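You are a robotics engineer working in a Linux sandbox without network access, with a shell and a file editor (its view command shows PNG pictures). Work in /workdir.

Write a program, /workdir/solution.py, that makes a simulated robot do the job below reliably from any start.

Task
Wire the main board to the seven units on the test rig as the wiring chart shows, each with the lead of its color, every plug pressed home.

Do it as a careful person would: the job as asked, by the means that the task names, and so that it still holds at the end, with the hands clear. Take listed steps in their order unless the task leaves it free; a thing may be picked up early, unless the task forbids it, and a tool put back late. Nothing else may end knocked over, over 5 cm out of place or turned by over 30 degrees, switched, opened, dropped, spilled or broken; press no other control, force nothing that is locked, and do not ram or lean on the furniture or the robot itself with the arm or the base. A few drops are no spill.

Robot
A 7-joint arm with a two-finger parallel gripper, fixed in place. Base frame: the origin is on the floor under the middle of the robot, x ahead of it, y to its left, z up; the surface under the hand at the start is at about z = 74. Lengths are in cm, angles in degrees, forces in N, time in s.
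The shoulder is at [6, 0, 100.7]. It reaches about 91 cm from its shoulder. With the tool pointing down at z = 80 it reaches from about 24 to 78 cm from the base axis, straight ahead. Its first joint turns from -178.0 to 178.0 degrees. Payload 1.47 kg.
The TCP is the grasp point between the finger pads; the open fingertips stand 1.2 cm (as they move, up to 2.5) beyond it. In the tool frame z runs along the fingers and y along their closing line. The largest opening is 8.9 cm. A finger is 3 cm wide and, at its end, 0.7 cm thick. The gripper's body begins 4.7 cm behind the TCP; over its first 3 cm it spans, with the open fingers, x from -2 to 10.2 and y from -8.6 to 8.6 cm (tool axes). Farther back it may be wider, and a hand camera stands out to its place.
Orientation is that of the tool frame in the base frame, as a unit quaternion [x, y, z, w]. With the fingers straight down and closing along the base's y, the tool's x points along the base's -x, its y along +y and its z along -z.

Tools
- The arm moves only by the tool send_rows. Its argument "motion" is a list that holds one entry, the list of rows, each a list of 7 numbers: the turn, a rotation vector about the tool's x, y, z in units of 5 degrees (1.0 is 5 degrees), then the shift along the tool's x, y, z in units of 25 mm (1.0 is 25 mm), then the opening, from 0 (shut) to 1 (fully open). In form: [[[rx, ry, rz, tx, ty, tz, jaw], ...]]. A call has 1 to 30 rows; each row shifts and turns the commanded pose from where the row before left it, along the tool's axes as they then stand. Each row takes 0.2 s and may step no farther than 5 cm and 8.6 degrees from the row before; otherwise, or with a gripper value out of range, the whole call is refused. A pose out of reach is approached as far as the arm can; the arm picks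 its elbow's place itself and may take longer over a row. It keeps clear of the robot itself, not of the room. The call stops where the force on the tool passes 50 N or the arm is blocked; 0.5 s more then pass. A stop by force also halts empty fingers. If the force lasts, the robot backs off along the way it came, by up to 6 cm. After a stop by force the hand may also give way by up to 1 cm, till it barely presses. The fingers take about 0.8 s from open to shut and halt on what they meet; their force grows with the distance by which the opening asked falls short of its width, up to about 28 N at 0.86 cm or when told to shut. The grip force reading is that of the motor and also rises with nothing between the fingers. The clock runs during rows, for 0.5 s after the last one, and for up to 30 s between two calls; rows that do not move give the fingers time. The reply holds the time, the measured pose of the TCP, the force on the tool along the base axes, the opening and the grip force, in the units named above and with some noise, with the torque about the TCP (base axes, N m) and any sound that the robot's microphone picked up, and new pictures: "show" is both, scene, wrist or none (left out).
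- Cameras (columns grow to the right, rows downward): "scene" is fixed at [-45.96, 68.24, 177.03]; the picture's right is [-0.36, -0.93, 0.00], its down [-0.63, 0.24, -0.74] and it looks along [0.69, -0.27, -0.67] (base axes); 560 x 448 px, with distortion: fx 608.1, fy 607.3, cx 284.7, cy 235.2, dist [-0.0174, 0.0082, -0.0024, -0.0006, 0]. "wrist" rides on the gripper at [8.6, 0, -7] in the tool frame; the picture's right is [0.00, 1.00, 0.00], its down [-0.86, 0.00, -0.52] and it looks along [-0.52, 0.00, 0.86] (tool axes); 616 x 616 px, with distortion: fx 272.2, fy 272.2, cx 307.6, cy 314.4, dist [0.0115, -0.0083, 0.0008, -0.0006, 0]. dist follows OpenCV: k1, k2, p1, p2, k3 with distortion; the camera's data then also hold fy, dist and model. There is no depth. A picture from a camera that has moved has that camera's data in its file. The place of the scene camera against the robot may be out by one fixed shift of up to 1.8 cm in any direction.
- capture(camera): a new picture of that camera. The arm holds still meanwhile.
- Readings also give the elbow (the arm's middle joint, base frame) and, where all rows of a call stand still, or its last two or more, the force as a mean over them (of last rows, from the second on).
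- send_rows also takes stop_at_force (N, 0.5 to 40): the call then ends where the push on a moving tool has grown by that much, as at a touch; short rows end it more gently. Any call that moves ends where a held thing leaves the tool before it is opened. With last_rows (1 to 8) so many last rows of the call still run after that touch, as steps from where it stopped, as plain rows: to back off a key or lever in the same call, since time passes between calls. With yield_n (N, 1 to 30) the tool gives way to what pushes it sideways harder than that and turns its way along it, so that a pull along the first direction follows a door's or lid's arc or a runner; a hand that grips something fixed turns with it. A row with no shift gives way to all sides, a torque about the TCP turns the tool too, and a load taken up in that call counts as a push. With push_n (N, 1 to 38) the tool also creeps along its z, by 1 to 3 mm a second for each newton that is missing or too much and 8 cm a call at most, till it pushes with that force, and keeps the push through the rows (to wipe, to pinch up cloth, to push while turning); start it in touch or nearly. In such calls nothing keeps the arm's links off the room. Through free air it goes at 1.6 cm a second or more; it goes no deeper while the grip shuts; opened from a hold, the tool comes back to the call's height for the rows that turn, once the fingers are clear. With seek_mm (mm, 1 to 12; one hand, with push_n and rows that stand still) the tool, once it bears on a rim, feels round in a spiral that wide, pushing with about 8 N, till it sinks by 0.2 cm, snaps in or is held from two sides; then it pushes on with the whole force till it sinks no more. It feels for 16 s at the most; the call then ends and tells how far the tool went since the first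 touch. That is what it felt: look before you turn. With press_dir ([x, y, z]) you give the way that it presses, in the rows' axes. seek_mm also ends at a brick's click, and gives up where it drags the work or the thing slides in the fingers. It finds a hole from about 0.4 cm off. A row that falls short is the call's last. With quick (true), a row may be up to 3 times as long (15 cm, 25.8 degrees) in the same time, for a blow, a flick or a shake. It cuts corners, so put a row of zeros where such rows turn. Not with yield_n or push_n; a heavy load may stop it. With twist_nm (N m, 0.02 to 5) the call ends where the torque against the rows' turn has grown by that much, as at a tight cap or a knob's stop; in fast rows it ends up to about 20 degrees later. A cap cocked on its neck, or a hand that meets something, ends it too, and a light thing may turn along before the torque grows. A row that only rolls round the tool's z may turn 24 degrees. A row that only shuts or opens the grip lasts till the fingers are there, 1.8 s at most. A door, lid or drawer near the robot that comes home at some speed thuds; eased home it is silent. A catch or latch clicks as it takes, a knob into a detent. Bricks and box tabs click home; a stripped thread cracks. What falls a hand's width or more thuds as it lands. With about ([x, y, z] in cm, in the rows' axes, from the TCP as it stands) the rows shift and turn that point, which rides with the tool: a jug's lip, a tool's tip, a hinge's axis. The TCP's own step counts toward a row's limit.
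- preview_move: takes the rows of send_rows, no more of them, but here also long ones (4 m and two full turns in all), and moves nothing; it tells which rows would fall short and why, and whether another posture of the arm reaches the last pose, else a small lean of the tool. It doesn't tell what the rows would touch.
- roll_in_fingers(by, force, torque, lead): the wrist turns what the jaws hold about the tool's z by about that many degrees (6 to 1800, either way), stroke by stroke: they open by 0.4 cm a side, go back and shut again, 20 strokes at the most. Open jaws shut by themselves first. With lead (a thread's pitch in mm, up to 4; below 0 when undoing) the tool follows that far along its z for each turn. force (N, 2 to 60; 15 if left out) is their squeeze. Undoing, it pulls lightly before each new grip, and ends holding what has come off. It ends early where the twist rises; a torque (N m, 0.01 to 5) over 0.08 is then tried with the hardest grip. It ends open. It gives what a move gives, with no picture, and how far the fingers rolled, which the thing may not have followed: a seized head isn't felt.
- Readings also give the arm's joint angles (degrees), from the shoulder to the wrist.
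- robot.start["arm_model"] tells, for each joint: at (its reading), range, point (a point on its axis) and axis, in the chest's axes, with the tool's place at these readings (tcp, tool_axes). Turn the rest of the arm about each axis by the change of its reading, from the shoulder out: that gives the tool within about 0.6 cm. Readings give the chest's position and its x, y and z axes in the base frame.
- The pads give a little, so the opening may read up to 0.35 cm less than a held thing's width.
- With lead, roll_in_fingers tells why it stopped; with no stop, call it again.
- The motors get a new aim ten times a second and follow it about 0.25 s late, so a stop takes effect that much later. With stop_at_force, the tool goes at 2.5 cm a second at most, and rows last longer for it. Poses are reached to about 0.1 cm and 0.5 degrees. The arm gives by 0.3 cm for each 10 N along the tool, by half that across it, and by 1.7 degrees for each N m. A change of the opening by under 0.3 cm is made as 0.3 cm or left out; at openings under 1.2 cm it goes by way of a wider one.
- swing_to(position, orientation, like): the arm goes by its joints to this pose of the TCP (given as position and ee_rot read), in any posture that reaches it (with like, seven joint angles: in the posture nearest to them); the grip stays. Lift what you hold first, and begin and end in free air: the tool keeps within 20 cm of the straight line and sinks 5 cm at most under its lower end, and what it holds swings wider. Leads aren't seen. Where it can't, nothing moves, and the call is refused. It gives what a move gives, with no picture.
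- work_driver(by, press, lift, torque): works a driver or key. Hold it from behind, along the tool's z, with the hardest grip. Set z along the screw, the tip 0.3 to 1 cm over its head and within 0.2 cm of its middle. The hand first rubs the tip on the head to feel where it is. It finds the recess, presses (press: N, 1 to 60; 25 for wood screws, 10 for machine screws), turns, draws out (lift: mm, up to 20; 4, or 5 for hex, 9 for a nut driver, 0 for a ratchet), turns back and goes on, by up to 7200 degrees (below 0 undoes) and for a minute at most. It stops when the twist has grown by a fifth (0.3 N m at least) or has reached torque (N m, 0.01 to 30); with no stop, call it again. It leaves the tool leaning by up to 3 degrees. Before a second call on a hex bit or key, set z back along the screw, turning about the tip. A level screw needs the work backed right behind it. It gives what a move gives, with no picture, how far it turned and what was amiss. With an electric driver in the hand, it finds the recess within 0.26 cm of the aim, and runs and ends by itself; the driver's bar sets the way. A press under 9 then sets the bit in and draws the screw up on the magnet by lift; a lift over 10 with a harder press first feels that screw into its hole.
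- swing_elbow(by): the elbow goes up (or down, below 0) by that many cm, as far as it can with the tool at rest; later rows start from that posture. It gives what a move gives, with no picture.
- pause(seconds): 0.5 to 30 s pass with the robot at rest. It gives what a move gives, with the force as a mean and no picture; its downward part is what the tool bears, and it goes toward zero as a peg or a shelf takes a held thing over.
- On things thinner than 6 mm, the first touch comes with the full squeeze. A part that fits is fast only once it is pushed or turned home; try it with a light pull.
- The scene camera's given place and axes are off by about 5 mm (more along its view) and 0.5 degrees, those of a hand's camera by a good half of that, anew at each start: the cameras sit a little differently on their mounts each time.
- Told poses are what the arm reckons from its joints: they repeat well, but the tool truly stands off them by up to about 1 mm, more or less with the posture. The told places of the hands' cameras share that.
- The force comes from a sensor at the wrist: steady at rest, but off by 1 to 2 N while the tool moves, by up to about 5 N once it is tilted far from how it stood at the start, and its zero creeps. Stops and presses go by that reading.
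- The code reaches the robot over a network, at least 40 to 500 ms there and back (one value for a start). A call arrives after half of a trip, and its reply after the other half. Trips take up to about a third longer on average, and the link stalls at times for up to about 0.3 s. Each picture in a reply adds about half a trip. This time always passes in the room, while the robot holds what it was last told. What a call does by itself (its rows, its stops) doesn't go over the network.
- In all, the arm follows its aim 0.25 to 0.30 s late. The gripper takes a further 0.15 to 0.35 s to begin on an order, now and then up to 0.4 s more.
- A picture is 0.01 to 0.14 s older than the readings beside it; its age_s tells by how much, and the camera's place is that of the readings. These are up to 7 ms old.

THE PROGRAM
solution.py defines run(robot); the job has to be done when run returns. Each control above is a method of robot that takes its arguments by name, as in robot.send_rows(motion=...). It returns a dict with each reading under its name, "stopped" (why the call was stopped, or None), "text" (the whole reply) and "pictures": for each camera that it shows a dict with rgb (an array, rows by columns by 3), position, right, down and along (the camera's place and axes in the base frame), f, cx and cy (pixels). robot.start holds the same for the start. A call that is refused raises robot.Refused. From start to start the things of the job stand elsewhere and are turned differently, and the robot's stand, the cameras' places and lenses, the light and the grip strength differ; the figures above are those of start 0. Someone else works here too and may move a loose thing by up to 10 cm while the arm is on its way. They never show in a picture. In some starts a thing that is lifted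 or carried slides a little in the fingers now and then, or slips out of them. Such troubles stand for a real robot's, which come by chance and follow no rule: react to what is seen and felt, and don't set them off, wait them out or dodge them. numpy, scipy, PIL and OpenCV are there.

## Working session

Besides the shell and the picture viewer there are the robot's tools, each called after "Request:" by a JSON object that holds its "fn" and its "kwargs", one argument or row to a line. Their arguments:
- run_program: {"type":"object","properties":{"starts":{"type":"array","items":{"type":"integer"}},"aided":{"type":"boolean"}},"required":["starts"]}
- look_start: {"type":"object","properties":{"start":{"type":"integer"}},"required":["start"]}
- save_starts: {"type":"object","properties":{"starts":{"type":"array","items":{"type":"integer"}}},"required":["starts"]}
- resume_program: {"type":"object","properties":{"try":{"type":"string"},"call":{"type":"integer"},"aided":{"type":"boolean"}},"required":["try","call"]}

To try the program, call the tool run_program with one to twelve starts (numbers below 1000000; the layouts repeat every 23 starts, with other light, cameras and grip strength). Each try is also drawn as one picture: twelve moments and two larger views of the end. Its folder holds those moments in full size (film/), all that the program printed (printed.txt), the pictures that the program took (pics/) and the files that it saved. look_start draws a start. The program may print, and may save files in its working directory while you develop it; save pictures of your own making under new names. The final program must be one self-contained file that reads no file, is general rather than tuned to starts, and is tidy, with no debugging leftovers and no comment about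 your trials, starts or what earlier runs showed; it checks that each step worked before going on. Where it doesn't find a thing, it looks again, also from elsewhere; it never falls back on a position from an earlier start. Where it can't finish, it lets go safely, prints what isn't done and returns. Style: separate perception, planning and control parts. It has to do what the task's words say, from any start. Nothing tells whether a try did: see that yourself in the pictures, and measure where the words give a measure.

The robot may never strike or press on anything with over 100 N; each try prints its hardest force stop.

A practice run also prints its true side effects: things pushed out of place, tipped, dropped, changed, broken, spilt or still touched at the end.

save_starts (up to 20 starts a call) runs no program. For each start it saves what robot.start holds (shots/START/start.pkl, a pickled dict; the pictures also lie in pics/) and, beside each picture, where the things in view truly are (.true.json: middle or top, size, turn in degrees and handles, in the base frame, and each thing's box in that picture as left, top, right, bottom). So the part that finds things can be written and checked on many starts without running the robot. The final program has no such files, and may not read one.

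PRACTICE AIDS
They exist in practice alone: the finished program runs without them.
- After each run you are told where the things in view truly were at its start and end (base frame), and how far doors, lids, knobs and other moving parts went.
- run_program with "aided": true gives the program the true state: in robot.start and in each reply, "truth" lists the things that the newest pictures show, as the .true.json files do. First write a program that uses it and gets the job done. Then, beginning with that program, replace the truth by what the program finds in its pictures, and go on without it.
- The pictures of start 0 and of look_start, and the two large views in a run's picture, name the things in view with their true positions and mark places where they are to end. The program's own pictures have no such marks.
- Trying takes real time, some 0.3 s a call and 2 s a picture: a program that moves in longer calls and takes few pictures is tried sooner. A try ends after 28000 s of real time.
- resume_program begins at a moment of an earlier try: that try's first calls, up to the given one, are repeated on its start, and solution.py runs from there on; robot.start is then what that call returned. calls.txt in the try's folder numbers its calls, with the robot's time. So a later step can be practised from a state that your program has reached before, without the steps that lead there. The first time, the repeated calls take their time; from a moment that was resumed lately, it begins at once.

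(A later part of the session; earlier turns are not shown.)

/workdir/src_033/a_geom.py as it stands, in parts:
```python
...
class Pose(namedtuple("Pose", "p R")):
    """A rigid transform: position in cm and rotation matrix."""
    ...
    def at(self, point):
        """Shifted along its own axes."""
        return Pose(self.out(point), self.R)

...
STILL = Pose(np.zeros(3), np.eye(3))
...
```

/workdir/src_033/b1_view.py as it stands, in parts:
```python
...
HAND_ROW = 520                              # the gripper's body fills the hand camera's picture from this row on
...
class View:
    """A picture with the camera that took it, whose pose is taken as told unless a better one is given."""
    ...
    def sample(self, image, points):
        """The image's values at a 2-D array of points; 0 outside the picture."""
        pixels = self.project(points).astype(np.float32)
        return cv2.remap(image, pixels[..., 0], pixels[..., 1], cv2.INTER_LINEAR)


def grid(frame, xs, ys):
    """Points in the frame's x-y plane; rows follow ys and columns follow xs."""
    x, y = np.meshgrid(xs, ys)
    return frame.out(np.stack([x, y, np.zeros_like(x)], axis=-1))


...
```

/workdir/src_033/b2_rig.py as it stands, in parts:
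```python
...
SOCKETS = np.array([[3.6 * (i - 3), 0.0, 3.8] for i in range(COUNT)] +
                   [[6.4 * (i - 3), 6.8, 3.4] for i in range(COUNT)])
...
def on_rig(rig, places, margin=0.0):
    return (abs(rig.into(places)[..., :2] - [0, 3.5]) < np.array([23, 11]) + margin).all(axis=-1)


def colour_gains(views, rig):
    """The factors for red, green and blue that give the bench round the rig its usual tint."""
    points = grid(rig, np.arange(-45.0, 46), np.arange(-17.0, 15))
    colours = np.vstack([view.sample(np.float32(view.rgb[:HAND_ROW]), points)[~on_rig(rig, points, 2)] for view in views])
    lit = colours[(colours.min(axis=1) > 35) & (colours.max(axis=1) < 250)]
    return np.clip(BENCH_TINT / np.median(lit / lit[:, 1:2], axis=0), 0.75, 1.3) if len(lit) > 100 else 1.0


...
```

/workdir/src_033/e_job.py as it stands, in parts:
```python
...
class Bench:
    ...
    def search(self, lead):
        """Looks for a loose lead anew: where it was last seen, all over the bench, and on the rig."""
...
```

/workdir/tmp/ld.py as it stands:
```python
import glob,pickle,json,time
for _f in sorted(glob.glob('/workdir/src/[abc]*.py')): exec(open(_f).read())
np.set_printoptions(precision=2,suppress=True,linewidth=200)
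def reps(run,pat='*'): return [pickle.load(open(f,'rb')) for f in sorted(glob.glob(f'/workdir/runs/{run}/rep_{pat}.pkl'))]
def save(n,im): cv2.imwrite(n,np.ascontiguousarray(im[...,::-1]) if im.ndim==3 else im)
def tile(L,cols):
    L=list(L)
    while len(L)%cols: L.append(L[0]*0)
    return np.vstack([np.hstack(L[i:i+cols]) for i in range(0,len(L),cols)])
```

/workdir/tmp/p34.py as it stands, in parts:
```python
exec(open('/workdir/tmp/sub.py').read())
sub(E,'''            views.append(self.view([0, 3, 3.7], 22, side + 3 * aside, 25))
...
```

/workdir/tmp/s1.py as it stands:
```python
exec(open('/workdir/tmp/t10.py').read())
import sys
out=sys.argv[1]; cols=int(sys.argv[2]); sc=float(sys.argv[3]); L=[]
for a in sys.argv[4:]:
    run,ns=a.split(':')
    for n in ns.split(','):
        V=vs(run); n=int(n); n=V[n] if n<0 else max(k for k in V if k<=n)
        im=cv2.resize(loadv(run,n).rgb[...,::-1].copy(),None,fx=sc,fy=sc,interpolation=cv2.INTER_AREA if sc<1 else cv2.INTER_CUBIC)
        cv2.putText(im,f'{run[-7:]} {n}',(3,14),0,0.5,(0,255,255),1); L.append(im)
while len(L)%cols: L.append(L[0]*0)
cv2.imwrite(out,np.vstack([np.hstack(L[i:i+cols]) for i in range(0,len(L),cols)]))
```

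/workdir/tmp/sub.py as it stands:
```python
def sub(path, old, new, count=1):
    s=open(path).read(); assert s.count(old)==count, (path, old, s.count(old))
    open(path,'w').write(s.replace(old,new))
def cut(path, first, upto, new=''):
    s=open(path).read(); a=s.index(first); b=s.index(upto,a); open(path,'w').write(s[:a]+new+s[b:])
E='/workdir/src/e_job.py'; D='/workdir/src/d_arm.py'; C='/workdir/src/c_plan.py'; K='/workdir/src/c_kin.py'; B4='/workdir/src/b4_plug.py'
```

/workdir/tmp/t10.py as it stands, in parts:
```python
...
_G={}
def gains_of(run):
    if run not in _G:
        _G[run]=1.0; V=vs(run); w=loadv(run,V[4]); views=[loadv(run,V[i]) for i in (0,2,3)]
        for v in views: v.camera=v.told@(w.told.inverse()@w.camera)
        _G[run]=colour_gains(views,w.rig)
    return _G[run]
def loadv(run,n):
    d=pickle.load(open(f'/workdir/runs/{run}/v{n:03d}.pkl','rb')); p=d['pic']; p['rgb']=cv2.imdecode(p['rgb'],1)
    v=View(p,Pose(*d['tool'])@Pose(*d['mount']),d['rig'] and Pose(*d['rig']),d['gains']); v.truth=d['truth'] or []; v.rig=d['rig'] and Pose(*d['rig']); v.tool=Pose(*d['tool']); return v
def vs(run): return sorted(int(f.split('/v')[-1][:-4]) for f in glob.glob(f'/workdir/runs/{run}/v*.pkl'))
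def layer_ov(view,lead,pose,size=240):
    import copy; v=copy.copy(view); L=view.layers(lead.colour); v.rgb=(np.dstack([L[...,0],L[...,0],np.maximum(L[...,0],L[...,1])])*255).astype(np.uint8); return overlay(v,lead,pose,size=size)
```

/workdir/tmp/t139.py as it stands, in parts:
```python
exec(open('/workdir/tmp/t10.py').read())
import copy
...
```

View /workdir/tmp/a.png

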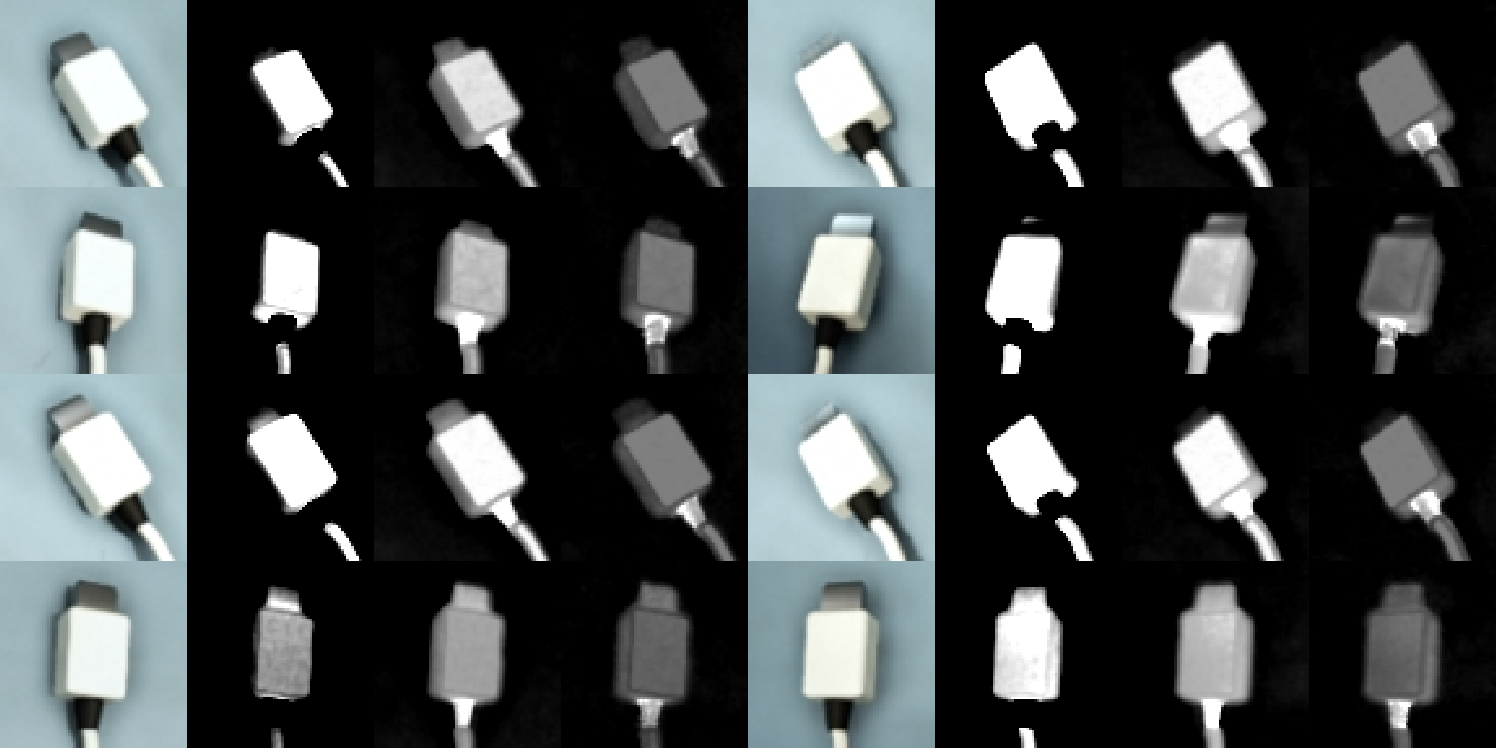

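```bash
cd /workdir; cat > tmp/t10.py.new <<'EOF'
EOF
python - <<'EOF'
exec(open('/workdir/tmp/sub.py').read())
cut('/workdir/tmp/t10.py','_G={}','def vs(run)','''_G={}
def gains_of(run):
    if run not in _G:
        _G[run]=1.0; V=vs(run); w=loadv(run,V[5]); views=[loadv(run,V[i],w.mount) for i in (0,2,3)]
        _G[run]=colour_gains(views,w.rig)
    return _G[run]
def loadv(run,n,mount=None):
    d=pickle.load(open(f'/workdir/runs/{run}/v{n:03d}.pkl','rb')); p=d['pic']; p['rgb']=cv2.imdecode(p['rgb'],1)
    m=mount or (Pose(*d['mount']) if d['mount'] else STILL); base=Pose(*d['tool']) if 'stance' in d else View(p).camera
    v=View(p,base@m,d['rig'] and Pose(*d['rig']),gains_of(run)); v.truth=d['truth'] or []; v.tool=Pose(*d['tool']); v.mount=m; v.d=d; return v
''')
EOF
rm tmp/t10.py.new; ls runs | tr '\n' ' '; cat > tmp/t140.py <<'EOF'
exec(open('/workdir/tmp/t10.py').read())
import os
for run in sorted(os.listdir('runs')):
    if run<'021' or len(vs(run))<12: continue
    try:
        V=vs(run); w=loadv(run,V[5]); views=[loadv(run,V[i],w.mount) for i in (0,2,3)]; rig=w.rig
    except Exception as e: print(run,e); continue
    def med(P,m=None):
        c=np.vstack([v.sample(np.float32(v.rgb[:HAND_ROW]),P).reshape(-1,3) if m is None else v.sample(np.float32(v.rgb[:HAND_ROW]),P)[m] for v in views]); c=c[(c.min(1)>35)&(c.max(1)<250)]
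        return np.r_[np.median(c[:,1]),100*np.median(np.log(c[:,[0,2]]/c[:,1:2]),axis=0)].round() if len(c)>20 else np.zeros(3)
    P=grid(rig,np.arange(-45.,46),np.arange(-17.,15)); b=med(P,~on_rig(rig,P,2))
    pl=med(grid(rig.at([0,0,.8]),np.r_[-21:-15:.5,15.5:21:.5],np.arange(-5.5,1,.5)))
    so=med(grid(rig.at([0,0,3.8]),(SOCKETS[:7,0][:,None]+[-.9,-.7,.7,.9]).ravel(),np.arange(-1,1.1,.25)))
    c=np.vstack([v.rgb[570:610,150:460].reshape(-1,3) for v in views]).astype(float); h=np.r_[np.median(c[:,1]),100*np.median(np.log(c[:,[0,2]]/c[:,1:2]),axis=0)].round()
    print(run,'bench',b,'plate',pl,'sock',so,'hand',h,'bench-plate',b[1:]-pl[1:],'after',(pl[1:]+100*np.log(gains_of(run)*np.ones(3))[[0,2]]).round())
EOF
python tmp/t140.py
```

```text
002_start1 003_start1 004_start1 005_start0 005_start1 005_start11 005_start4 006_start11 007_start0 007_start1 007_start11 008_start11 009_start11 010_start11 011_start11 012_start11 013_start0 013_start1 013_start11 013_start3 014_start1 015_start0 015_start1 015_start10 015_start11 015_start2 015_start3 015_start4 015_start5 015_start6 015_start7 015_start8 015_start9 016_start0 017_start0 017_start1 017_start8 018_start4 019_start0 019_start1 019_start10 019_start11 019_start2 019_start3 019_start4 019_start5 019_start6 019_start7 019_start8 019_start9 020_start0 020_start3 020_start5 020_start8 021_start0 021_start1 021_start10 021_start11 021_start2 021_start3 021_start4 021_start5 021_start6 021_start7 021_start8 021_start9 022_start23 022_start24 022_start25 022_start26 022_start27 022_start28 022_start29 022_start30 022_start31 022_start32 022_start33 022_start34 023_start23 023_start25 023_start32 023_start34 024_start46 024_start47 024_start48 024_start49 024_start50 024_start51 024_start52 024_start53 024_start54 024_start55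 024_start56 024_start57 025_start12 025_start13 025_start14 025_start15 025_start16 025_start17 025_start18 025_start19 025_start20 025_start21 025_start22 025_start75 027_start35 027_start36 027_start37 027_start38 027_start39 027_start40 027_start41 027_start42 027_start43 027_start44 027_start45 027_start69 028_start70 028_start71 028_start72 028_start73 028_start74 028_start76 028_start77 028_start78 028_start79 028_start80 028_start92 028_start98 030_start71 031_start71 031_start76 032_start71 032_start76 033_start71 033_start76 034_start58 034_start59 034_start60 034_start61 034_start62 034_start63 034_start64 034_start65 034_start66 034_start67 034_start68 034_start93 021_start0 bench [112. -25.  15.] plate [180.  -3.  -4.] sock [199.  -2.  -6.] hand [156.  -5.  -1.] bench-plate [-22.  19.] after [-1. -4.]
021_start1 bench [113. -22.  11.] plate [181.   0.  -6.] sock [199.   3.  -9.] hand [166.   1.  -5.] bench-plate [-22.  17.] after [-2. -2.]
021_start10 bench [134. -19.   9.] plate [219.  -1.  -5.] sock [198.   2. -11.] hand [136.  -3.  -3.] bench-plate [-18.  14.] after [-6.  1.]
021_start11 bench [131. -17.   8.] plate [194.   3.  -7.] sock [193.   5. -11.] hand [135.  -1.  -4.] bench-plate [-20.  15.] after [-4.  0.]
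021_start2 bench [128. -27.  15.] plate [201.  -5.  -1.] sock [221.  -3.  -3.] hand [151.  -7.  -1.] bench-plate [-22.  16.] after [-1. -1.]
021_start3 bench [119. -28.  19.] plate [193.  -5.   0.] sock [219.  -2.  -3.] hand [129.  -8.   2.] bench-plate [-23.  19.] after [-1. -4.]
021_start4 bench [144. -26.   9.] plate [219.  -3.  -5.] sock [215.  -2.  -8.] hand [162.  -6.  -3.] bench-plate [-23.  14.] after [-1.  1.]
021_start5 bench [117. -22.  19.] plate [191.   0.  -1.] sock [188.   3.  -6.] hand [147.  -1.   1.] bench-plate [-22.  20.] after [-2. -5.]
021_start6 bench [115. -30.  22.] plate [187.  -6.   2.] sock [211.  -3.  -2.] hand [177.  -7.   3.] bench-plate [-24.  20.] after [ 0. -5.]
021_start7 bench [130. -22.  12.] plate [199.   0.  -5.] sock [219.   2.  -7.] hand [140.  -4.  -2.] bench-plate [-22.  17.] after [-2. -3.]
021_start8 bench [113. -27.  14.] plate [186.  -4.  -5.] sock [211.  -0.  -7.] hand [149.  -5.  -1.] bench-plate [-23.  19.] after [-1. -4.]
021_start9 bench [125. -25.  15.] plate [193.  -2.  -3.] sock [216.   0.  -5.] hand [178.  -4.  -1.] bench-plate [-23.  18.] after [-1. -3.]
022_start23 bench [116. -22.  14.] plate [187.   2.  -4.] sock [208.   4.  -6.] hand [160.  -2.   1.] bench-plate [-24.  18.] after [ 0. -3.]
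022_start24 bench [102. -28.  20.] plate [168.  -4.  -0.] sock [197.   0.  -5.] hand [150.  -6.   1.] bench-plate [-24.  20.] after [ 1. -5.]
022_start25 bench [139. -16.   8.] plate [207.   2.  -7.] sock [192.   4. -11.] hand [137.  -5.  -2.] bench-plate [-18.  15.] after [-6.  0.]
022_start26 bench [141. -21.  10.] plate [213.   0.  -6.] sock [218.   2. -10.] hand [200.  -1.  -4.] bench-plate [-21.  16.] after [-3. -1.]
022_start27 bench [108. -30.  27.] plate [185.  -6.   6.] sock [209.  -2.   2.] hand [144.  -8.   7.] bench-plate [-24.  21.] after [ 1. -6.]
022_start28 bench [100. -22.  12.] plate [156.   0.  -8.] sock [182.   2. -10.] hand [152.  -3.  -4.] bench-plate [-22.  20.] after [-1. -5.]
022_start29 bench [142. -24.  14.] plate [224.  -1.  -4.] sock [209.   1.  -9.] hand [196.  -3.  -1.] bench-plate [-23.  18.] after [-1. -3.]
022_start30 bench [112. -17.   5.] plate [183.   4. -13.] sock [211.   6. -13.] hand [147.   0.  -7.] bench-plate [-21.  18.] after [-3. -4.]
022_start31 bench [117. -25.  18.] plate [181.  -2.  -1.] sock [210.   1.  -5.] hand [180.  -3.  -1.] bench-plate [-23.  19.] after [-1. -4.]
022_start32 bench [120. -30.  15.] plate [187.  -6.  -3.] sock [213.  -4.  -4.] hand [174.  -9.   0.] bench-plate [-24.  18.] after [ 0. -4.]
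022_start33 bench [105. -27.  22.] plate [172.  -4.   2.] sock [209.  -0.  -3.] hand [190.  -3.   2.] bench-plate [-23.  20.] after [-1. -5.]
022_start34 bench [129. -27.  19.] plate [205.  -3.  -0.] sock [194.  -0.  -5.] hand [129.  -7.   2.] bench-plate [-24.  19.] after [ 1. -4.]
023_start23 bench [116. -22.  14.] plate [187.   2.  -4.] sock [207.   4.  -6.] hand [157.  -2.   1.] bench-plate [-24.  18.] after [ 0. -3.]
023_start25 bench [139. -16.   8.] plate [207.   2.  -7.] sock [194.   4. -11.] hand [134.  -4.  -3.] bench-plate [-18.  15.] after [-6.  0.]
023_start32 bench [119. -30.  16.] plate [187.  -6.  -3.] sock [213.  -4.  -4.] hand [172.  -9.   1.] bench-plate [-24.  19.] after [ 0. -4.]
023_start34 bench [130. -27.  19.] plate [206.  -3.  -0.] sock [195.  -1.  -5.] hand [128.  -8.   2.] bench-plate [-24.  19.] after [ 1. -4.]
024_start46 bench [103. -18.  13.] plate [161.   4.  -7.] sock [194.   5.  -9.] hand [160.   2.  -3.] bench-plate [-22.  20.] after [-2. -5.]
024_start47 bench [128. -24.  19.] plate [201.  -2.   1.] sock [227.  -0.  -2.] hand [209.  -3.   2.] bench-plate [-22.  18.] after [-1. -3.]
024_start48 bench [142. -22.  11.] plate [223.  -2.  -5.] sock [204.  -0.  -9.] hand [171.  -7.  -1.] bench-plate [-20.  16.] after [-4. -1.]
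024_start49 bench [103. -21.  17.] plate [155.   2.  -4.] sock [188.   5.  -7.] hand [167.  -1.   0.] bench-plate [-23.  21.] after [-1. -6.]
024_start50 bench [119. -23.  19.] plate [199.   0.   0.] sock [183.   3.  -4.] hand [120.  nan  nan] bench-plate [-23.  19.] after [-1. -4.]
024_start51 bench [114. -23.  13.] plate [175.   1.  -5.] sock [199.   3.  -8.] hand [148.  -2.  -1.] bench-plate [-24.  18.] after [ 0. -3.]
024_start52 bench [131. -10.  -1.] plate [218.   7. -15.] sock [183.   9. -20.] hand [139.   2. -10.] bench-plate [-17.  14.] after [-6.  0.]
024_start53 bench [ 91. -29.  26.] plate [158.  -6.   5.] sock [188.  -3.  -0.] hand [158.  -7.   6.] bench-plate [-23.  21.] after [-1. -6.]
024_start54 bench [128. -24.  14.] plate [199.  -1.  -4.] sock [213.   1.  -6.] hand [157.  -4.   0.] bench-plate [-23.  18.] after [-1. -3.]
024_start55 bench [123. -23.  16.] plate [181.  -1.  -2.] sock [200.   1.  -5.] hand [156.  -3.   0.] bench-plate [-22.  18.] after [-1. -3.]
024_start56 bench [137. -28.  19.] plate [208.  -3.  -0.] sock [210.  -1.  -4.] hand [170. -10.   5.] bench-plate [-25.  19.] after [ 1. -4.]
024_start57 bench [118. -27.  26.] plate [196.  -2.   5.] sock [211.   1.   0.] hand [132.  -6.   6.] bench-plate [-25.  21.] after [ 1. -7.]
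025_start12 bench [ 96. -26.  10.] plate [148.  -2. -10.] sock [188.   1. -13.] hand [153.  -3.  -6.] bench-plate [-24.  20.] after [ 0. -5.]
025_start13 bench [ 98. -28.  22.] plate [166.  -4.   1.] sock [205.   0.  -4.] hand [157.  -6.   5.] bench-plate [-24.  21.] after [ 0. -6.]
025_start14 bench [ 79. -27.  10.] plate [127.  -3. -11.] sock [154.   0. -13.] hand [124.  -5.  -6.] bench-plate [-24.  21.] after [ 1. -6.]
025_start15 bench [133. -26.  21.] plate [217.  -3.   2.] sock [208.  -1.  -3.] hand [201.  -5.   4.] bench-plate [-23.  19.] after [-1. -4.]
025_start16 bench [119. -24.  11.] plate [190.  -1.  -7.] sock [211.   2.  -9.] hand [153.  -3.  -4.] bench-plate [-23.  18.] after [-1. -3.]
025_start17 bench [123. -27.  14.] plate [186.  -3.  -5.] sock [220.  -0.  -7.] hand [203.  -7.   2.] bench-plate [-24.  19.] after [ 0. -4.]
025_start18 bench [134. -24.  20.] plate [219.  -2.   2.] sock [189.   1.  -3.] hand [128.  -4.   3.] bench-plate [-22.  18.] after [-2. -3.]
025_start19 bench [ 95. -26.  21.] plate [154.  -3.  -1.] sock [191.   0.  -5.] hand [168.  -3.   2.] bench-plate [-23.  22.] after [-1. -7.]
025_start20 bench [ 94. -24.  17.] plate [157.  -1.  -4.] sock [192.   3.  -7.] hand [105.  -2.  -2.] bench-plate [-23.  21.] after [-1. -6.]
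025_start21 bench [132. -28.  15.] plate [206.  -5.  -3.] sock [216.  -1.  -9.] hand [220.  -5.  -2.] bench-plate [-23.  18.] after [-0. -4.]
025_start22 bench [130. -26.  16.] plate [200.  -2.  -2.] sock [200.   0.  -6.] hand [160.  -6.   0.] bench-plate [-24.  18.] after [ 0. -3.]
025_start75 bench [126. -22.  14.] plate [188.  -0.  -4.] sock [213.   1.  -7.] hand [181.  -2.  -1.] bench-plate [-22.  18.] after [-2. -3.]
027_start35 bench [120. -25.  19.] plate [197.  -1.  -1.] sock [219.   2.  -4.] hand [135.  -5.   3.] bench-plate [-24.  20.] after [ 1. -6.]
027_start36 bench [117. -30.  16.] plate [190.  -7.  -4.] sock [222.  -4.  -5.] hand [153. -13.   4.] bench-plate [-23.  20.] after [-0. -5.]
027_start37 bench [126. -31.  17.] plate [202.  -6.  -1.] sock [221.  -3.  -4.] hand [132. -11.   1.] bench-plate [-25.  18.] after [ 1. -3.]
027_start38 bench [110. -27.  16.] plate [174.  -5.  -3.] sock [205.  -2.  -5.] hand [134.  -6.  -2.] bench-plate [-22.  19.] after [-1. -4.]
027_start39 bench [146. -43.  24.] plate [212. -20.   7.] sock [199. -17.   3.] hand [161. -22.   8.] bench-plate [-23.  17.] after [-0. -2.]
027_start40 bench [129. -23.  12.] plate [202.   1.  -6.] sock [206.   3.  -9.] hand [200.  -3.   1.] bench-plate [-24.  18.] after [ 0. -3.]
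027_start41 bench [120. -26.  20.] plate [197.  -2.  -0.] sock [192.   1.  -5.] hand [170.  -4.   1.] bench-plate [-24.  20.] after [-0. -5.]
027_start42 bench [119. -24.  14.] plate [184.  -1.  -5.] sock [201.   2.  -7.] hand [167.  -3.  -1.] bench-plate [-23.  19.] after [-1. -4.]
027_start43 bench [173. -18.   7.] plate [235.   1.  -6.] sock [214.   3. -15.] hand [138.  nan  nan] bench-plate [-19.  13.] after [-5.  2.]
027_start44 bench [120. -20.  12.] plate [187.   3.  -6.] sock [209.   6.  -8.] hand [168.   1.  -3.] bench-plate [-23.  18.] after [-1. -3.]
027_start45 bench [ 85. -27.  14.] plate [162.  -2.  -6.] sock [185.   2. -11.] hand [113.  nan  nan] bench-plate [-25.  20.] after [ 1. -6.]
027_start69 bench [153. -17.  10.] plate [223.   1.  -5.] sock [208.   3.  -9.] hand [183.  -1.  -3.] bench-plate [-18.  15.] after [-5. -1.]
028_start70 bench [102. -21.  11.] plate [173.   1.  -9.] sock [201.   3. -11.] hand [169.  -1.  -6.] bench-plate [-22.  20.] after [-2. -5.]
028_start71 bench [131. -24.  13.] plate [224.  -1.  -3.] sock [205.   1.  -9.] hand [148.  -5.  -2.] bench-plate [-23.  16.] after [-1. -2.]
028_start72 bench [127. -28.  16.] plate [197.  -4.  -2.] sock [223.  -2.  -4.] hand [151.  -7.   1.] bench-plate [-24.  18.] after [ 0. -3.]
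028_start73 bench [108. -29.  17.] plate [184.  -6.  -3.] sock [205.  -1.  -8.] hand [190.  -4.  -2.] bench-plate [-23.  20.] after [-0. -5.]
028_start74 bench [113. -24.  17.] plate [181.  -2.  -3.] sock [216.   1.  -6.] hand [193.  -5.   1.] bench-plate [-22.  20.] after [-1. -5.]
028_start76 bench [ 98. -28.  18.] plate [162.  -6.  -1.] sock [193.  -4.  -4.] hand [188.  -6.   1.] bench-plate [-22.  19.] after [-1. -5.]
028_start77 bench [121. -28.  23.] plate [189.  -5.   3.] sock [220.  -0.  -3.] hand [218.  -3.   3.] bench-plate [-23.  20.] after [-1. -5.]
028_start78 bench [154. -16.   6.] plate [219.   1.  -7.] sock [221.   2. -10.] hand [215.   1.  -5.] bench-plate [-17.  13.] after [-7.  1.]
028_start79 bench [106. -28.  19.] plate [181.  -4.  -0.] sock [208.  -0.  -4.] hand [173.  -5.   0.] bench-plate [-24.  19.] after [ 0. -4.]
028_start80 bench [106. -21.  12.] plate [173.   1.  -9.] sock [208.   3. -10.] hand [173.  -2.  -4.] bench-plate [-22.  21.] after [-2. -6.]
028_start92 bench [133. -25.  18.] plate [206.  -3.  -1.] sock [215.  -2.  -3.] hand [201.  -7.   5.] bench-plate [-22.  19.] after [-2. -4.]
028_start98 bench [104. -20.  14.] plate [177.   2.  -5.] sock [198.   3.  -7.] hand [176.   0.  -3.] bench-plate [-22.  19.] after [-1. -4.]
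031_start71 bench [128. -24.  14.] plate [215.  -1.  -3.] sock [206.   1.  -8.] hand [144.  -6.  -2.] bench-plate [-23.  17.] after [-1. -2.]
031_start76 bench [ 94. -28.  19.] plate [153.  -6.  -2.] sock [188.  -3.  -4.] hand [172.  -6.   1.] bench-plate [-22.  21.] after [-1. -6.]
033_start71 bench [127. -24.  14.] plate [215.  -1.  -3.] sock [203.   1.  -9.] hand [142.  -5.  -3.] bench-plate [-23.  17.] after [-0. -2.]
033_start76 bench [ 93. -29.  18.] plate [153.  -6.  -2.] sock [189.  -3.  -4.] hand [172.  -6.   1.] bench-plate [-23.  20.] after [-1. -6.]
034_start58 bench [140. -25.  15.] plate [216.  -2.  -3.] sock [212.   0.  -7.] hand [178.  -5.   1.] bench-plate [-23.  18.] after [-1. -3.]
034_start59 bench [127. -26.  22.] plate [207.  -1.   2.] sock [228.   1.  -1.] hand [131.  -7.   6.] bench-plate [-25.  20.] after [ 1. -5.]
034_start60 bench [133. -13.   3.] plate [206.   7. -12.] sock [191.   9. -17.] hand [165.   4.  -9.] bench-plate [-20.  15.] after [-4. -0.]
034_start61 bench [123. -27.  16.] plate [194.  -4.  -3.] sock [224.  -2.  -5.] hand [182.  -7.   2.] bench-plate [-23.  19.] after [-0. -4.]
034_start62 bench [127. -24.  12.] plate [194.   0.  -5.] sock [206.   2.  -8.] hand [112.  -6.  -1.] bench-plate [-24.  17.] after [-0. -2.]
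034_start63 bench [101. -27.  17.] plate [161.  -3.  -4.] sock [193.   1.  -6.] hand [159.  -7.   2.] bench-plate [-24.  21.] after [ 0. -6.]
034_start64 bench [ 95. -28.  25.] plate [166.  -3.   3.] sock [194.  -0.  -1.] hand [172.  -5.   6.] bench-plate [-25.  22.] after [ 1. -8.]
034_start65 bench [155. -17.   5.] plate [225.  -1.  -6.] sock [213.   1. -11.] hand [147.  -6.  -3.] bench-plate [-16.  11.] after [-7.  4.]
034_start66 bench [125. -26.  14.] plate [204.  -3.  -4.] sock [223.  -0.  -6.] hand [138.  -5.  -1.] bench-plate [-23.  18.] after [-1. -3.]
034_start67 bench [114. -31.  24.] plate [186.  -7.   4.] sock [212.  -3.  -0.] hand [176.  -6.   4.] bench-plate [-24.  20.] after [ 1. -5.]
034_start68 bench [107. -20.  13.] plate [175.   2.  -7.] sock [204.   3.  -9.] hand [184.   2.  -5.] bench-plate [-22.  20.] after [-2. -5.]
034_start93 bench [119. -24.  12.] plate [198.  -1.  -5.] sock [210.   0.  -8.] hand [178.  -3.  -3.] bench-plate [-23.  17.] after [-1. -2.]/workdir/tmp/t140.py:14: RuntimeWarning: divide by zero encountered in divide
  c=np.vstack([v.rgb[570:610,150:460].reshape(-1,3) for v in views]).astype(float); h=np.r_[np.median(c[:,1]),100*np.median(np.log(c[:,[0,2]]/c[:,1:2]),axis=0)].round()
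/workdir/tmp/t140.py:14: RuntimeWarning: invalid value encountered in divide
  c=np.vstack([v.rgb[570:610,150:460].reshape(-1,3) for v in views]).astype(float); h=np.r_[np.median(c[:,1]),100*np.median(np.log(c[:,[0,2]]/c[:,1:2]),axis=0)].round()
/workdir/tmp/t140.py:14: RuntimeWarning: divide by zero encountered in log
  c=np.vstack([v.rgb[570:610,150:460].reshape(-1,3) for v in views]).astype(float); h=np.r_[np.median(c[:,1]),100*np.median(np.log(c[:,[0,2]]/c[:,1:2]),axis=0)].round()
```

```bash
cd /workdir; grep -h -B3 -A0 "askew" runs/034_*/log.txt | cut -c1-150; cut -c1-200 runs/034_start65/log.txt | awk -F'[[ ]' '$2>560 && $2<1000' | grep -v "scan" | head -60
```

```text
[207 468s] == connect_board purple
[213 483s]   inspect purple [37.4 16.8  0.6] [85. -0.  0.] h 0.0 
[223 502s]   grasped lean 68 w 1.8 open 2.7 tipx 0.00 width 1.93 N 27.9 
[223 502s] SETBACK connect_board the flat purple plug sits askew in the fingers w 1.93 q [ -61.   83.   26.   42.   70.   29. -126.]
--
[232 516s] scan (36, 6) red:(33,-10)(33,19) purple:(36,-12)(37,17) yellow:(27,18)(29,-11)
[238 531s]   inspect purple [37.4 16.8  0.6] [84. -0.  0.] h 0.0 
[249 555s]   grasped lean 53 w 1.8 open 2.7 tipx 0.04 width 1.93 N 27.7 
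[249 555s] SETBACK connect_board the flat purple plug sits askew in the fingers w 1.93 q [-66.  82.  39.  49.  12.  15. -80.]
--
[31 52s] == connect_board white
[37 62s]   inspect white [-22.5  20.4   0.6] [80. -0.  0.] h 0.0 
[47 82s]   grasped lean 56 w 1.8 open 2.7 tipx -0.00 width 1.91 N 27.9 
[47 82s] SETBACK connect_board the flat white plug sits askew in the fingers w 1.91 q [   2.   35.    7.  114. -133.   34.  135.]
--
[257 457s] == connect_board purple
[263 469s]   inspect purple [39.7 15.   0.6] [96. -0.  0.] h 0.0 
[273 484s]   grasped lean 68 w 1.8 open 2.7 tipx 0.02 width 1.91 N 28.3 
[273 484s] SETBACK connect_board the flat purple plug sits askew in the fingers w 1.91 q [ 105.  -86. -129.   50.   32.   32. -118.]
--
[562 978s] == connect_board purple
[568 991s]   inspect purple [36.1 14.5  0.6] [106.  -0.   0.] h 0.0 
[578 1005s]   grasped lean 68 w 1.8 open 2.7 tipx 0.09 width 1.89 N 27.5 
[578 1005s] SETBACK connect_board the flat purple plug sits askew in the fingers w 1.89 q [ 104.  -84. -134.   51.   35.   42. -121.]
--
[594 1028s] scan (48, -8) red:(22,20)(31,-7)b2.5 purple:(45,-13)(36,15) yellow:(22,-16)(27,12c)
[601 1041s]   inspect purple [36.3 14.5  0.6] [105.  -0.   0.] h 0.0 
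[609 1054s]   grasped lean 53 w 1.8 open 2.7 tipx -0.09 width 1.92 N 28.5 
[609 1054s] SETBACK connect_board the flat purple plug sits askew in the fingers w 1.92 q [  97.  -87. -116.   60.  -20.   31.  -85.]
--
[350 708s] == connect_other_end purple
[358 719s]   inspect purple [  3.4 -14.1   0.8] [-117.    8.   -0.] h 0.0 
[370 743s]   grasped lean 65 w 1.8 open 3.4 tipx -0.11 width 1.92 N 28.4 
[370 743s] SETBACK connect_other_end the flat purple plug sits askew in the fingers w 1.92 q [  6.  63. -56.  97.  26. 103. 130.]
[562 978s] == connect_board purple
[568 991s]   inspect purple [36.1 14.5  0.6] [106.  -0.   0.] h 0.0 
[578 1005s]   grasped lean 68 w 1.8 open 2.7 tipx 0.09 width 1.89 N 27.5 
[578 1005s] SETBACK connect_board the flat purple plug sits askew in the fingers w 1.89 q [ 104.  -84. -134.   51.   35.   42. -121.]
[584 1015s] == connect_board purple
[601 1041s]   inspect purple [36.3 14.5  0.6] [105.  -0.   0.] h 0.0 
[609 1054s]   grasped lean 53 w 1.8 open 2.7 tipx -0.09 width 1.92 N 28.5 
[609 1054s] SETBACK connect_board the flat purple plug sits askew in the fingers w 1.92 q [  97.  -87. -116.   60.  -20.   31.  -85.]
[615 1062s] == connect_board purple
[630 1083s]   inspect purple [ 45.1 -12.8   0.6] [-70.  -0.   0.] h 0.0 
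[638 1094s]   grasped lean -0 w 1.8 open 3.4 tipx -0.45 width 1.79 N 27.5 
[638 1094s] == lay_down purple
[645 1118s]   carried side 180 w 1.79 
[651 1129s] == connect_board purple
[660 1143s]   inspect purple [ 15.5 -12.7   0.6] [ 4. -0.  0.] h 0.0 
[670 1155s]   grasped lean 62 w 1.8 open 3.4 tipx -0.39 width 1.79 N 28.0 
[676 1175s]   carried side 180 w 1.79 
[694 1203s]    press 0.93/-0 0.71/2 0.61/4 0.52/8 0.41/10 0.32/15 0.28/17 -0.10/16snap -0.11/19 -0.12/23
[694 1203s]   HOME off [ 0.01 -0.04  0.08]
[699 1214s] == connect_other_end purple
[700 1218s]   swing [ 33. -51. -60. 122.  41.  41. -45.] off 25.0 None
[707 1226s]   inspect purple [ 10.1 -10.    2.1] [131.  66.  -4.] h 0.0 
[714 1239s] SETBACK grasp the purple plug is not where it was w 2.72 q [  85.  -40. -130.  109.   -8.   67.   -1.]
[716 1242s] == connect_other_end purple
[724 1252s]   inspect purple [ 7.9 -8.6  1.1] [147.  26.  -0.] h 0.0 
[732 1265s]   grasped lean 67 w 1.8 open 2.7 tipx -0.49 width 1.85 N 28.1 
[735 1274s]   >  heard pop F [-0.3, 0.5, -0.1] w 1.85
[736 1274s]   carried side 0 w 1.85 
[754 1302s]    press 0.88/-0 0.74/3 0.74/7 0.73/10 0.52/14 0.43/12 0.38/15 0.27/18 -0.08/15snap -0.11/20
[754 1302s]   HOME off [0.12 0.05 0.09]
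[757 1308s]   > stopped in row 15: the force on the tool changed by as much as was asked; the commanded pose now lies on the r heard pop F [-0.1, 0.4, 0.3] w 2.6
[757 1308s]   HOOK [10.7  6.7 13.6] [ 0.    2.02 -5.44] [-0.4 -0.1  0.3]
[780 1344s] check puJ -5.2 puU -3.2 whJ 0.4 whU 0.2 grJ 0.8 grU 0.8 | out [0, 1, 2, 3, 6, 7, 8, 10, 11, 12]
[780 1344s] == connect_board purple
[815 1405s]   inspect purple [3.7 7.8 2. ] [127.  31.  64.] h 0.5 
[815 1405s] SETBACK connect_board no plug of the purple lead can be taken w 2.6 q [  62.  -33. -127.  131. -128.  -37.   74.]
[818 1410s] == connect_board purple
[850 1461s]   inspect purple [3.6 7.7 2.1] [127.  31.  60.] h 0.5 
[850 1461s] SETBACK connect_board no plug of the purple lead can be taken w 3.6 q [  61.  -34. -127.  131. -129.  -37.   75.]
[852 1465s] == connect_board purple
[884 1515s]   inspect purple [3.7 7.7 2.1] [127.  31.  60.] h 0.5 
[884 1515s] SETBACK connect_board no plug of the purple lead can be taken w 3.6 q [  60.  -33. -126.  132. -128.  -36.   75.]
[886 1518s] == connect_board purple
[920 1568s]   inspect purple [3.7 7.7 2.1] [127.  31.  61.] h 0.5 
[920 1568s] SETBACK connect_board no plug of the purple lead can be taken w 3.6 q [  62.  -33. -128.  131. -128.  -38.   75.]
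[922 1572s] == connect_board purple
[954 1622s]   inspect purple [3.6 7.6 2.2] [126.  31.  63.] h 0.6 
[954 1622s] SETBACK connect_board no plug of the purple lead can be taken w 3.6 q [  62.  -33. -128.  131. -128.  -38.   74.]
[956 1626s] == connect_board purple
[987 1673s]   inspect purple [3.7 7.7 2.1] [127.  30.  61.] h 0.5 
[987 1673s] SETBACK connect_board no plug of the purple lead can be taken w 3.6 q [  61.  -34. -127.  131. -129.  -37.   75.]
[989 1677s] == connect_board yellow
[997 1688s]   inspect yellow [ 22.5 -16.    0.7] [-107.    0.   90.] h 0.0 
```

```bash
cd /workdir; cat > tmp/t141.py <<'EOF'
import re,glob,numpy as np,collections
R=[]
for f in sorted(glob.glob('/workdir/runs/0[23]*/log.txt')):
    if f.split('/')[-2]<'024': continue
    L=open(f).read().split('\n'); insp=None
    for i,l in enumerate(L):
        if ' inspect ' in l and 'NONE' not in l: insp=[float(x) for x in re.findall(r'-?\d+\.?\d*',l.split('inspect')[1])[:6]]
        m=re.search(r'grasped lean (\S+) w (\S+) open (\S+) tipx (\S+) width (\S+)',l)
        if m:
            g=[float(x) for x in m.groups()]; n=0; res=''
            for k in L[i+1:]:
                if ' press ' in k: n+=1
                if 'HOME' in k: res='home'; break
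                if 'SETBACK' in k: res='askew' if 'askew' in k else 'way' if 'no way on' in k else 'left' if 'left the' in k else 'fail'; break
                if '==' in k: res='lay'; break
            R.append((f.split('/')[-2],g,insp,n,res))
for w in (1.8,1.4,1.2):
  for lo,hi in ((-2,-.8),(-.8,-.55),(-.55,-.33),(-.33,-.2),(-.2,-.1),(-.1,0),(0,1)):
    S=[r for r in R if r[1][1]==w and lo<=r[1][3]<hi and r[4]!='lay']
    if S: print(w,lo,hi,len(S),dict(collections.Counter(r[4] for r in S)),'pecks %.2f'%np.mean([r[3] for r in S if r[4]=='home'] or [0]),'dw %.2f'%np.mean([r[1][4]-w for r in S]))
for r in R:
    if r[1][3]>-.25 and r[4]!='lay' or r[4] in('fail','askew'): print(*r)
EOF
python tmp/t141.py
```

```text
1.8 -2 -0.8 94 {'home': 91, 'left': 1, 'fail': 2} pecks 1.19 dw 0.00
1.8 -0.8 -0.55 32 {'home': 32} pecks 1.09 dw 0.01
1.8 -0.55 -0.33 148 {'home': 141, 'left': 4, 'fail': 2, 'way': 1} pecks 1.43 dw 0.01
1.8 -0.33 -0.2 7 {'home': 6, 'askew': 1} pecks 1.50 dw 0.02
1.8 -0.2 -0.1 2 {'askew': 1, 'home': 1} pecks 2.00 dw 0.08
1.8 -0.1 0 4 {'askew': 4} pecks 0.00 dw 0.11
1.8 0 1 15 {'askew': 13, 'home': 1, 'fail': 1} pecks 1.00 dw 0.10
1.4 -2 -0.8 144 {'left': 1, 'home': 140, 'fail': 3} pecks 1.09 dw 0.01
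1.4 -0.8 -0.55 88 {'way': 2, 'home': 84, 'left': 1, 'fail': 1} pecks 1.14 dw 0.01
1.4 -0.55 -0.33 195 {'home': 182, 'way': 7, 'left': 2, '': 3, 'fail': 1} pecks 1.17 dw 0.01
1.4 -0.33 -0.2 4 {'home': 2, 'left': 2} pecks 1.00 dw 0.02
1.4 -0.2 -0.1 8 {'home': 6, 'fail': 1, 'left': 1} pecks 1.00 dw 0.03
1.4 -0.1 0 3 {'home': 3} pecks 1.33 dw 0.03
1.4 0 1 6 {'home': 4, 'fail': 1, '': 1} pecks 1.00 dw 0.05
1.2 -2 -0.8 43 {'home': 41, 'way': 1, 'fail': 1} pecks 1.20 dw 0.01
1.2 -0.8 -0.55 20 {'home': 19, 'fail': 1} pecks 1.11 dw 0.01
1.2 -0.2 -0.1 1 {'fail': 1} pecks 0.00 dw 0.20
024_start46 [57.0, 1.4, 3.0, -0.16, 1.41] [15.1, -8.3, 1.0, -21.0, 19.0, -94.0] 1 home
024_start49 [68.0, 1.4, 3.0, -0.13, 1.45] [25.0, 13.3, 0.6, 96.0, -0.0, 0.0] 1 home
024_start50 [68.0, 1.4, 3.0, 0.02, 1.45] [26.0, 14.4, 0.7, 88.0, -0.0, 0.0] 1 home
024_start55 [67.0, 1.8, 2.3, 0.04, 1.91] [38.3, 17.7, 0.6, 90.0, -0.0, 0.0] 0 askew
024_start56 [67.0, 1.8, 2.7, 0.07, 1.91] [-10.4, -13.7, 0.6, -156.0, -0.0, 0.0] 0 askew
025_start12 [68.0, 1.8, 2.7, 0.03, 1.89] [37.4, 16.8, 0.7, 85.0, -0.0, 0.0] 0 askew
025_start15 [56.0, 1.4, 3.0, 0.06, 1.41] [22.5, 21.0, 0.7, 94.0, -0.0, 0.0] 2 fail
025_start15 [53.0, 1.4, 3.0, -0.12, 1.47] [7.3, -10.3, 1.0, -150.0, -0.0, 139.0] 2 fail
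025_start17 [50.0, 1.8, 3.4, -0.28, 1.89] [-22.8, 20.4, 0.9, 80.0, -2.0, 158.0] 0 askew
025_start17 [53.0, 1.8, 2.7, 0.0, 1.92] [-22.6, 20.5, 0.6, 81.0, -0.0, 0.0] 0 askew
025_start18 [67.0, 1.8, 3.4, -0.38, 1.84] [-10.0, -13.9, 0.5, -158.0, -0.0, 0.0] 0 fail
025_start18 [62.0, 1.4, 3.0, 0.14, 1.44] [25.5, 11.9, 0.6, 87.0, -0.0, 0.0] 1 home
025_start19 [50.0, 1.4, 3.0, -0.16, 1.4] [21.9, 19.8, 0.7, 107.0, -0.0, 90.0] 1 home
027_start35 [68.0, 1.8, 2.7, 0.02, 1.89] [37.4, 16.8, 0.6, 85.0, -0.0, 0.0] 0 askew
027_start37 [68.0, 1.8, 3.4, -0.05, 1.92] [12.4, -12.6, 0.9, -76.0, 17.0, 0.0] 0 askew
027_start38 [56.0, 1.4, 3.0, 0.1, 1.44] [22.4, 21.0, 0.7, 95.0, -0.0, 0.0] 1 home
027_start39 [69.0, 1.8, 3.4, -0.24, 1.84] [-30.8, 15.4, 0.6, 93.0, -0.0, 0.0] 2 home
027_start40 [56.0, 1.8, 2.7, 0.1, 1.89] [-22.5, 20.3, 0.5, 80.0, -0.0, 0.0] 0 askew
027_start40 [53.0, 1.8, 2.7, -0.01, 1.92] [-22.6, 20.4, 0.5, 79.0, -0.0, 0.0] 0 askew
027_start40 [66.0, 1.4, 3.0, -0.86, 1.39] [-4.0, -9.8, 1.3, -76.0, 36.0, 171.0] 23 fail
027_start41 [56.0, 1.8, 2.7, -0.0, 1.87] [-23.2, 21.8, 0.5, 82.0, -0.0, 0.0] 1 home
027_start41 [62.0, 1.4, 3.0, -0.11, 1.43] [25.5, 11.7, 0.6, 88.0, -0.0, 0.0] 1 home
027_start42 [68.0, 1.8, 2.7, 0.11, 1.92] [36.3, 14.3, 0.6, 105.0, -0.0, 0.0] 0 askew
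027_start42 [56.0, 1.4, 3.0, -0.02, 1.44] [22.0, 19.6, 0.7, 105.0, -0.0, 90.0] 1 home
027_start45 [69.0, 1.8, 3.4, -0.04, 1.89] [12.5, -12.6, 0.7, -74.0, 18.0, 0.0] 0 askew
028_start70 [53.0, 1.4, 3.0, -0.18, 1.43] [14.7, -8.7, 0.9, -97.0, 9.0, 94.0] 1 home
028_start71 [62.0, 1.4, 3.0, -0.62, 1.41] [27.0, 13.8, 1.2, 81.0, -0.0, 0.0] 9 fail
028_start76 [56.0, 1.4, 2.3, -0.11, 1.44] [-14.9, -9.2, 0.4, -84.0, 0.0, 90.0] 1 home
028_start76 [68.0, 1.4, 3.0, -0.45, 1.4] [33.8, 25.0, 0.4, 82.0, 0.0, 90.0] 1 fail
028_start76 [62.0, 1.4, 3.0, -0.87, 1.4] [7.3, -10.1, 0.9, -103.0, 28.0, -179.0] 11 fail
028_start79 [53.0, 1.4, 3.0, -0.22, 1.41] [14.8, -8.9, 0.8, -95.0, 6.0, 3.0] 0 left
028_start79 [48.0, 1.4, 3.0, -0.18, 1.44] [21.5, -8.6, 0.9, -35.0, 12.0, 178.0] 0 left
028_start79 [55.0, 1.4, 3.0, -0.08, 1.41] [21.4, -9.1, 0.9, -28.0, 14.0, 88.0] 1 home
031_start71 [62.0, 1.8, 3.4, -0.41, 1.79] [15.2, -12.7, 0.6, 2.0, -0.0, 0.0] 1 fail
031_start71 [68.0, 1.2, 2.8, -0.78, 1.22] [16.5, -8.5, 1.6, -135.0, -2.0, 63.0] 6 fail
031_start71 [50.0, 1.8, 2.7, 0.0, 1.86] [-3.3, -14.0, 0.6, -119.0, -0.0, 0.0] 1 fail
031_start76 [57.0, 1.8, 3.4, -0.88, 1.79] [-8.8, -12.5, 1.0, -108.0, 19.0, -0.0] 25 fail
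031_start76 [61.0, 1.2, 2.8, -0.88, 1.21] [-8.1, -11.1, 1.5, -93.0, 26.0, 63.0] 23 fail
031_start76 [53.0, 1.2, 1.7, -0.12, 1.4] [12.6, -10.7, 1.1, -15.0, -2.0, 139.0] 13 fail
031_start76 [53.0, 1.8, 2.3, 0.03, 1.91] [9.2, -8.3, 0.6, 4.0, -0.0, 0.0] 0 askew
034_start58 [68.0, 1.8, 2.7, 0.0, 1.93] [37.4, 16.8, 0.6, 85.0, -0.0, 0.0] 0 askew
034_start58 [53.0, 1.8, 2.7, 0.04, 1.93] [37.4, 16.8, 0.6, 84.0, -0.0, 0.0] 0 askew
034_start59 [63.0, 1.4, 3.0, -1.06, 1.4] [-13.9, -8.7, 1.3, -94.0, 31.0, 86.0] 23 fail
034_start60 [64.0, 1.8, 3.4, -0.89, 1.8] [12.5, -12.6, 1.0, -76.0, 21.0, 0.0] 2 fail
034_start61 [56.0, 1.4, 3.0, -0.05, 1.44] [22.5, 21.0, 0.7, 94.0, -0.0, 0.0] 2 home
034_start63 [56.0, 1.8, 2.7, -0.0, 1.91] [-22.5, 20.4, 0.6, 80.0, -0.0, 0.0] 0 askew
034_start63 [68.0, 1.8, 2.7, 0.02, 1.91] [39.7, 15.0, 0.6, 96.0, -0.0, 0.0] 0 askew
034_start64 [56.0, 1.4, 3.0, 0.02, 1.45] [25.4, 11.9, 0.8, 87.0, -0.0, 90.0] 1 home
034_start65 [68.0, 1.8, 2.7, 0.09, 1.89] [36.1, 14.5, 0.6, 106.0, -0.0, 0.0] 0 askew
034_start65 [53.0, 1.8, 2.7, -0.09, 1.92] [36.3, 14.5, 0.6, 105.0, -0.0, 0.0] 0 askew
034_start65 [56.0, 1.4, 3.0, 0.01, 1.48] [22.1, 19.8, 0.7, 108.0, -0.0, 0.0] 0 
034_start68 [65.0, 1.8, 3.4, -0.11, 1.92] [3.4, -14.1, 0.8, -117.0, 8.0, -0.0] 0 askew
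034_start68 [65.0, 1.8, 3.4, -0.18, 1.84] [3.5, -15.3, 0.8, -113.0, 10.0, -0.0] 2 home
```

```bash
cd /workdir; python tmp/s1.py tmp/a.png 4 0.64 034_start65:676,704,707,714,724,731,736,757,765,770,815,987
```

```text
(no output)
```

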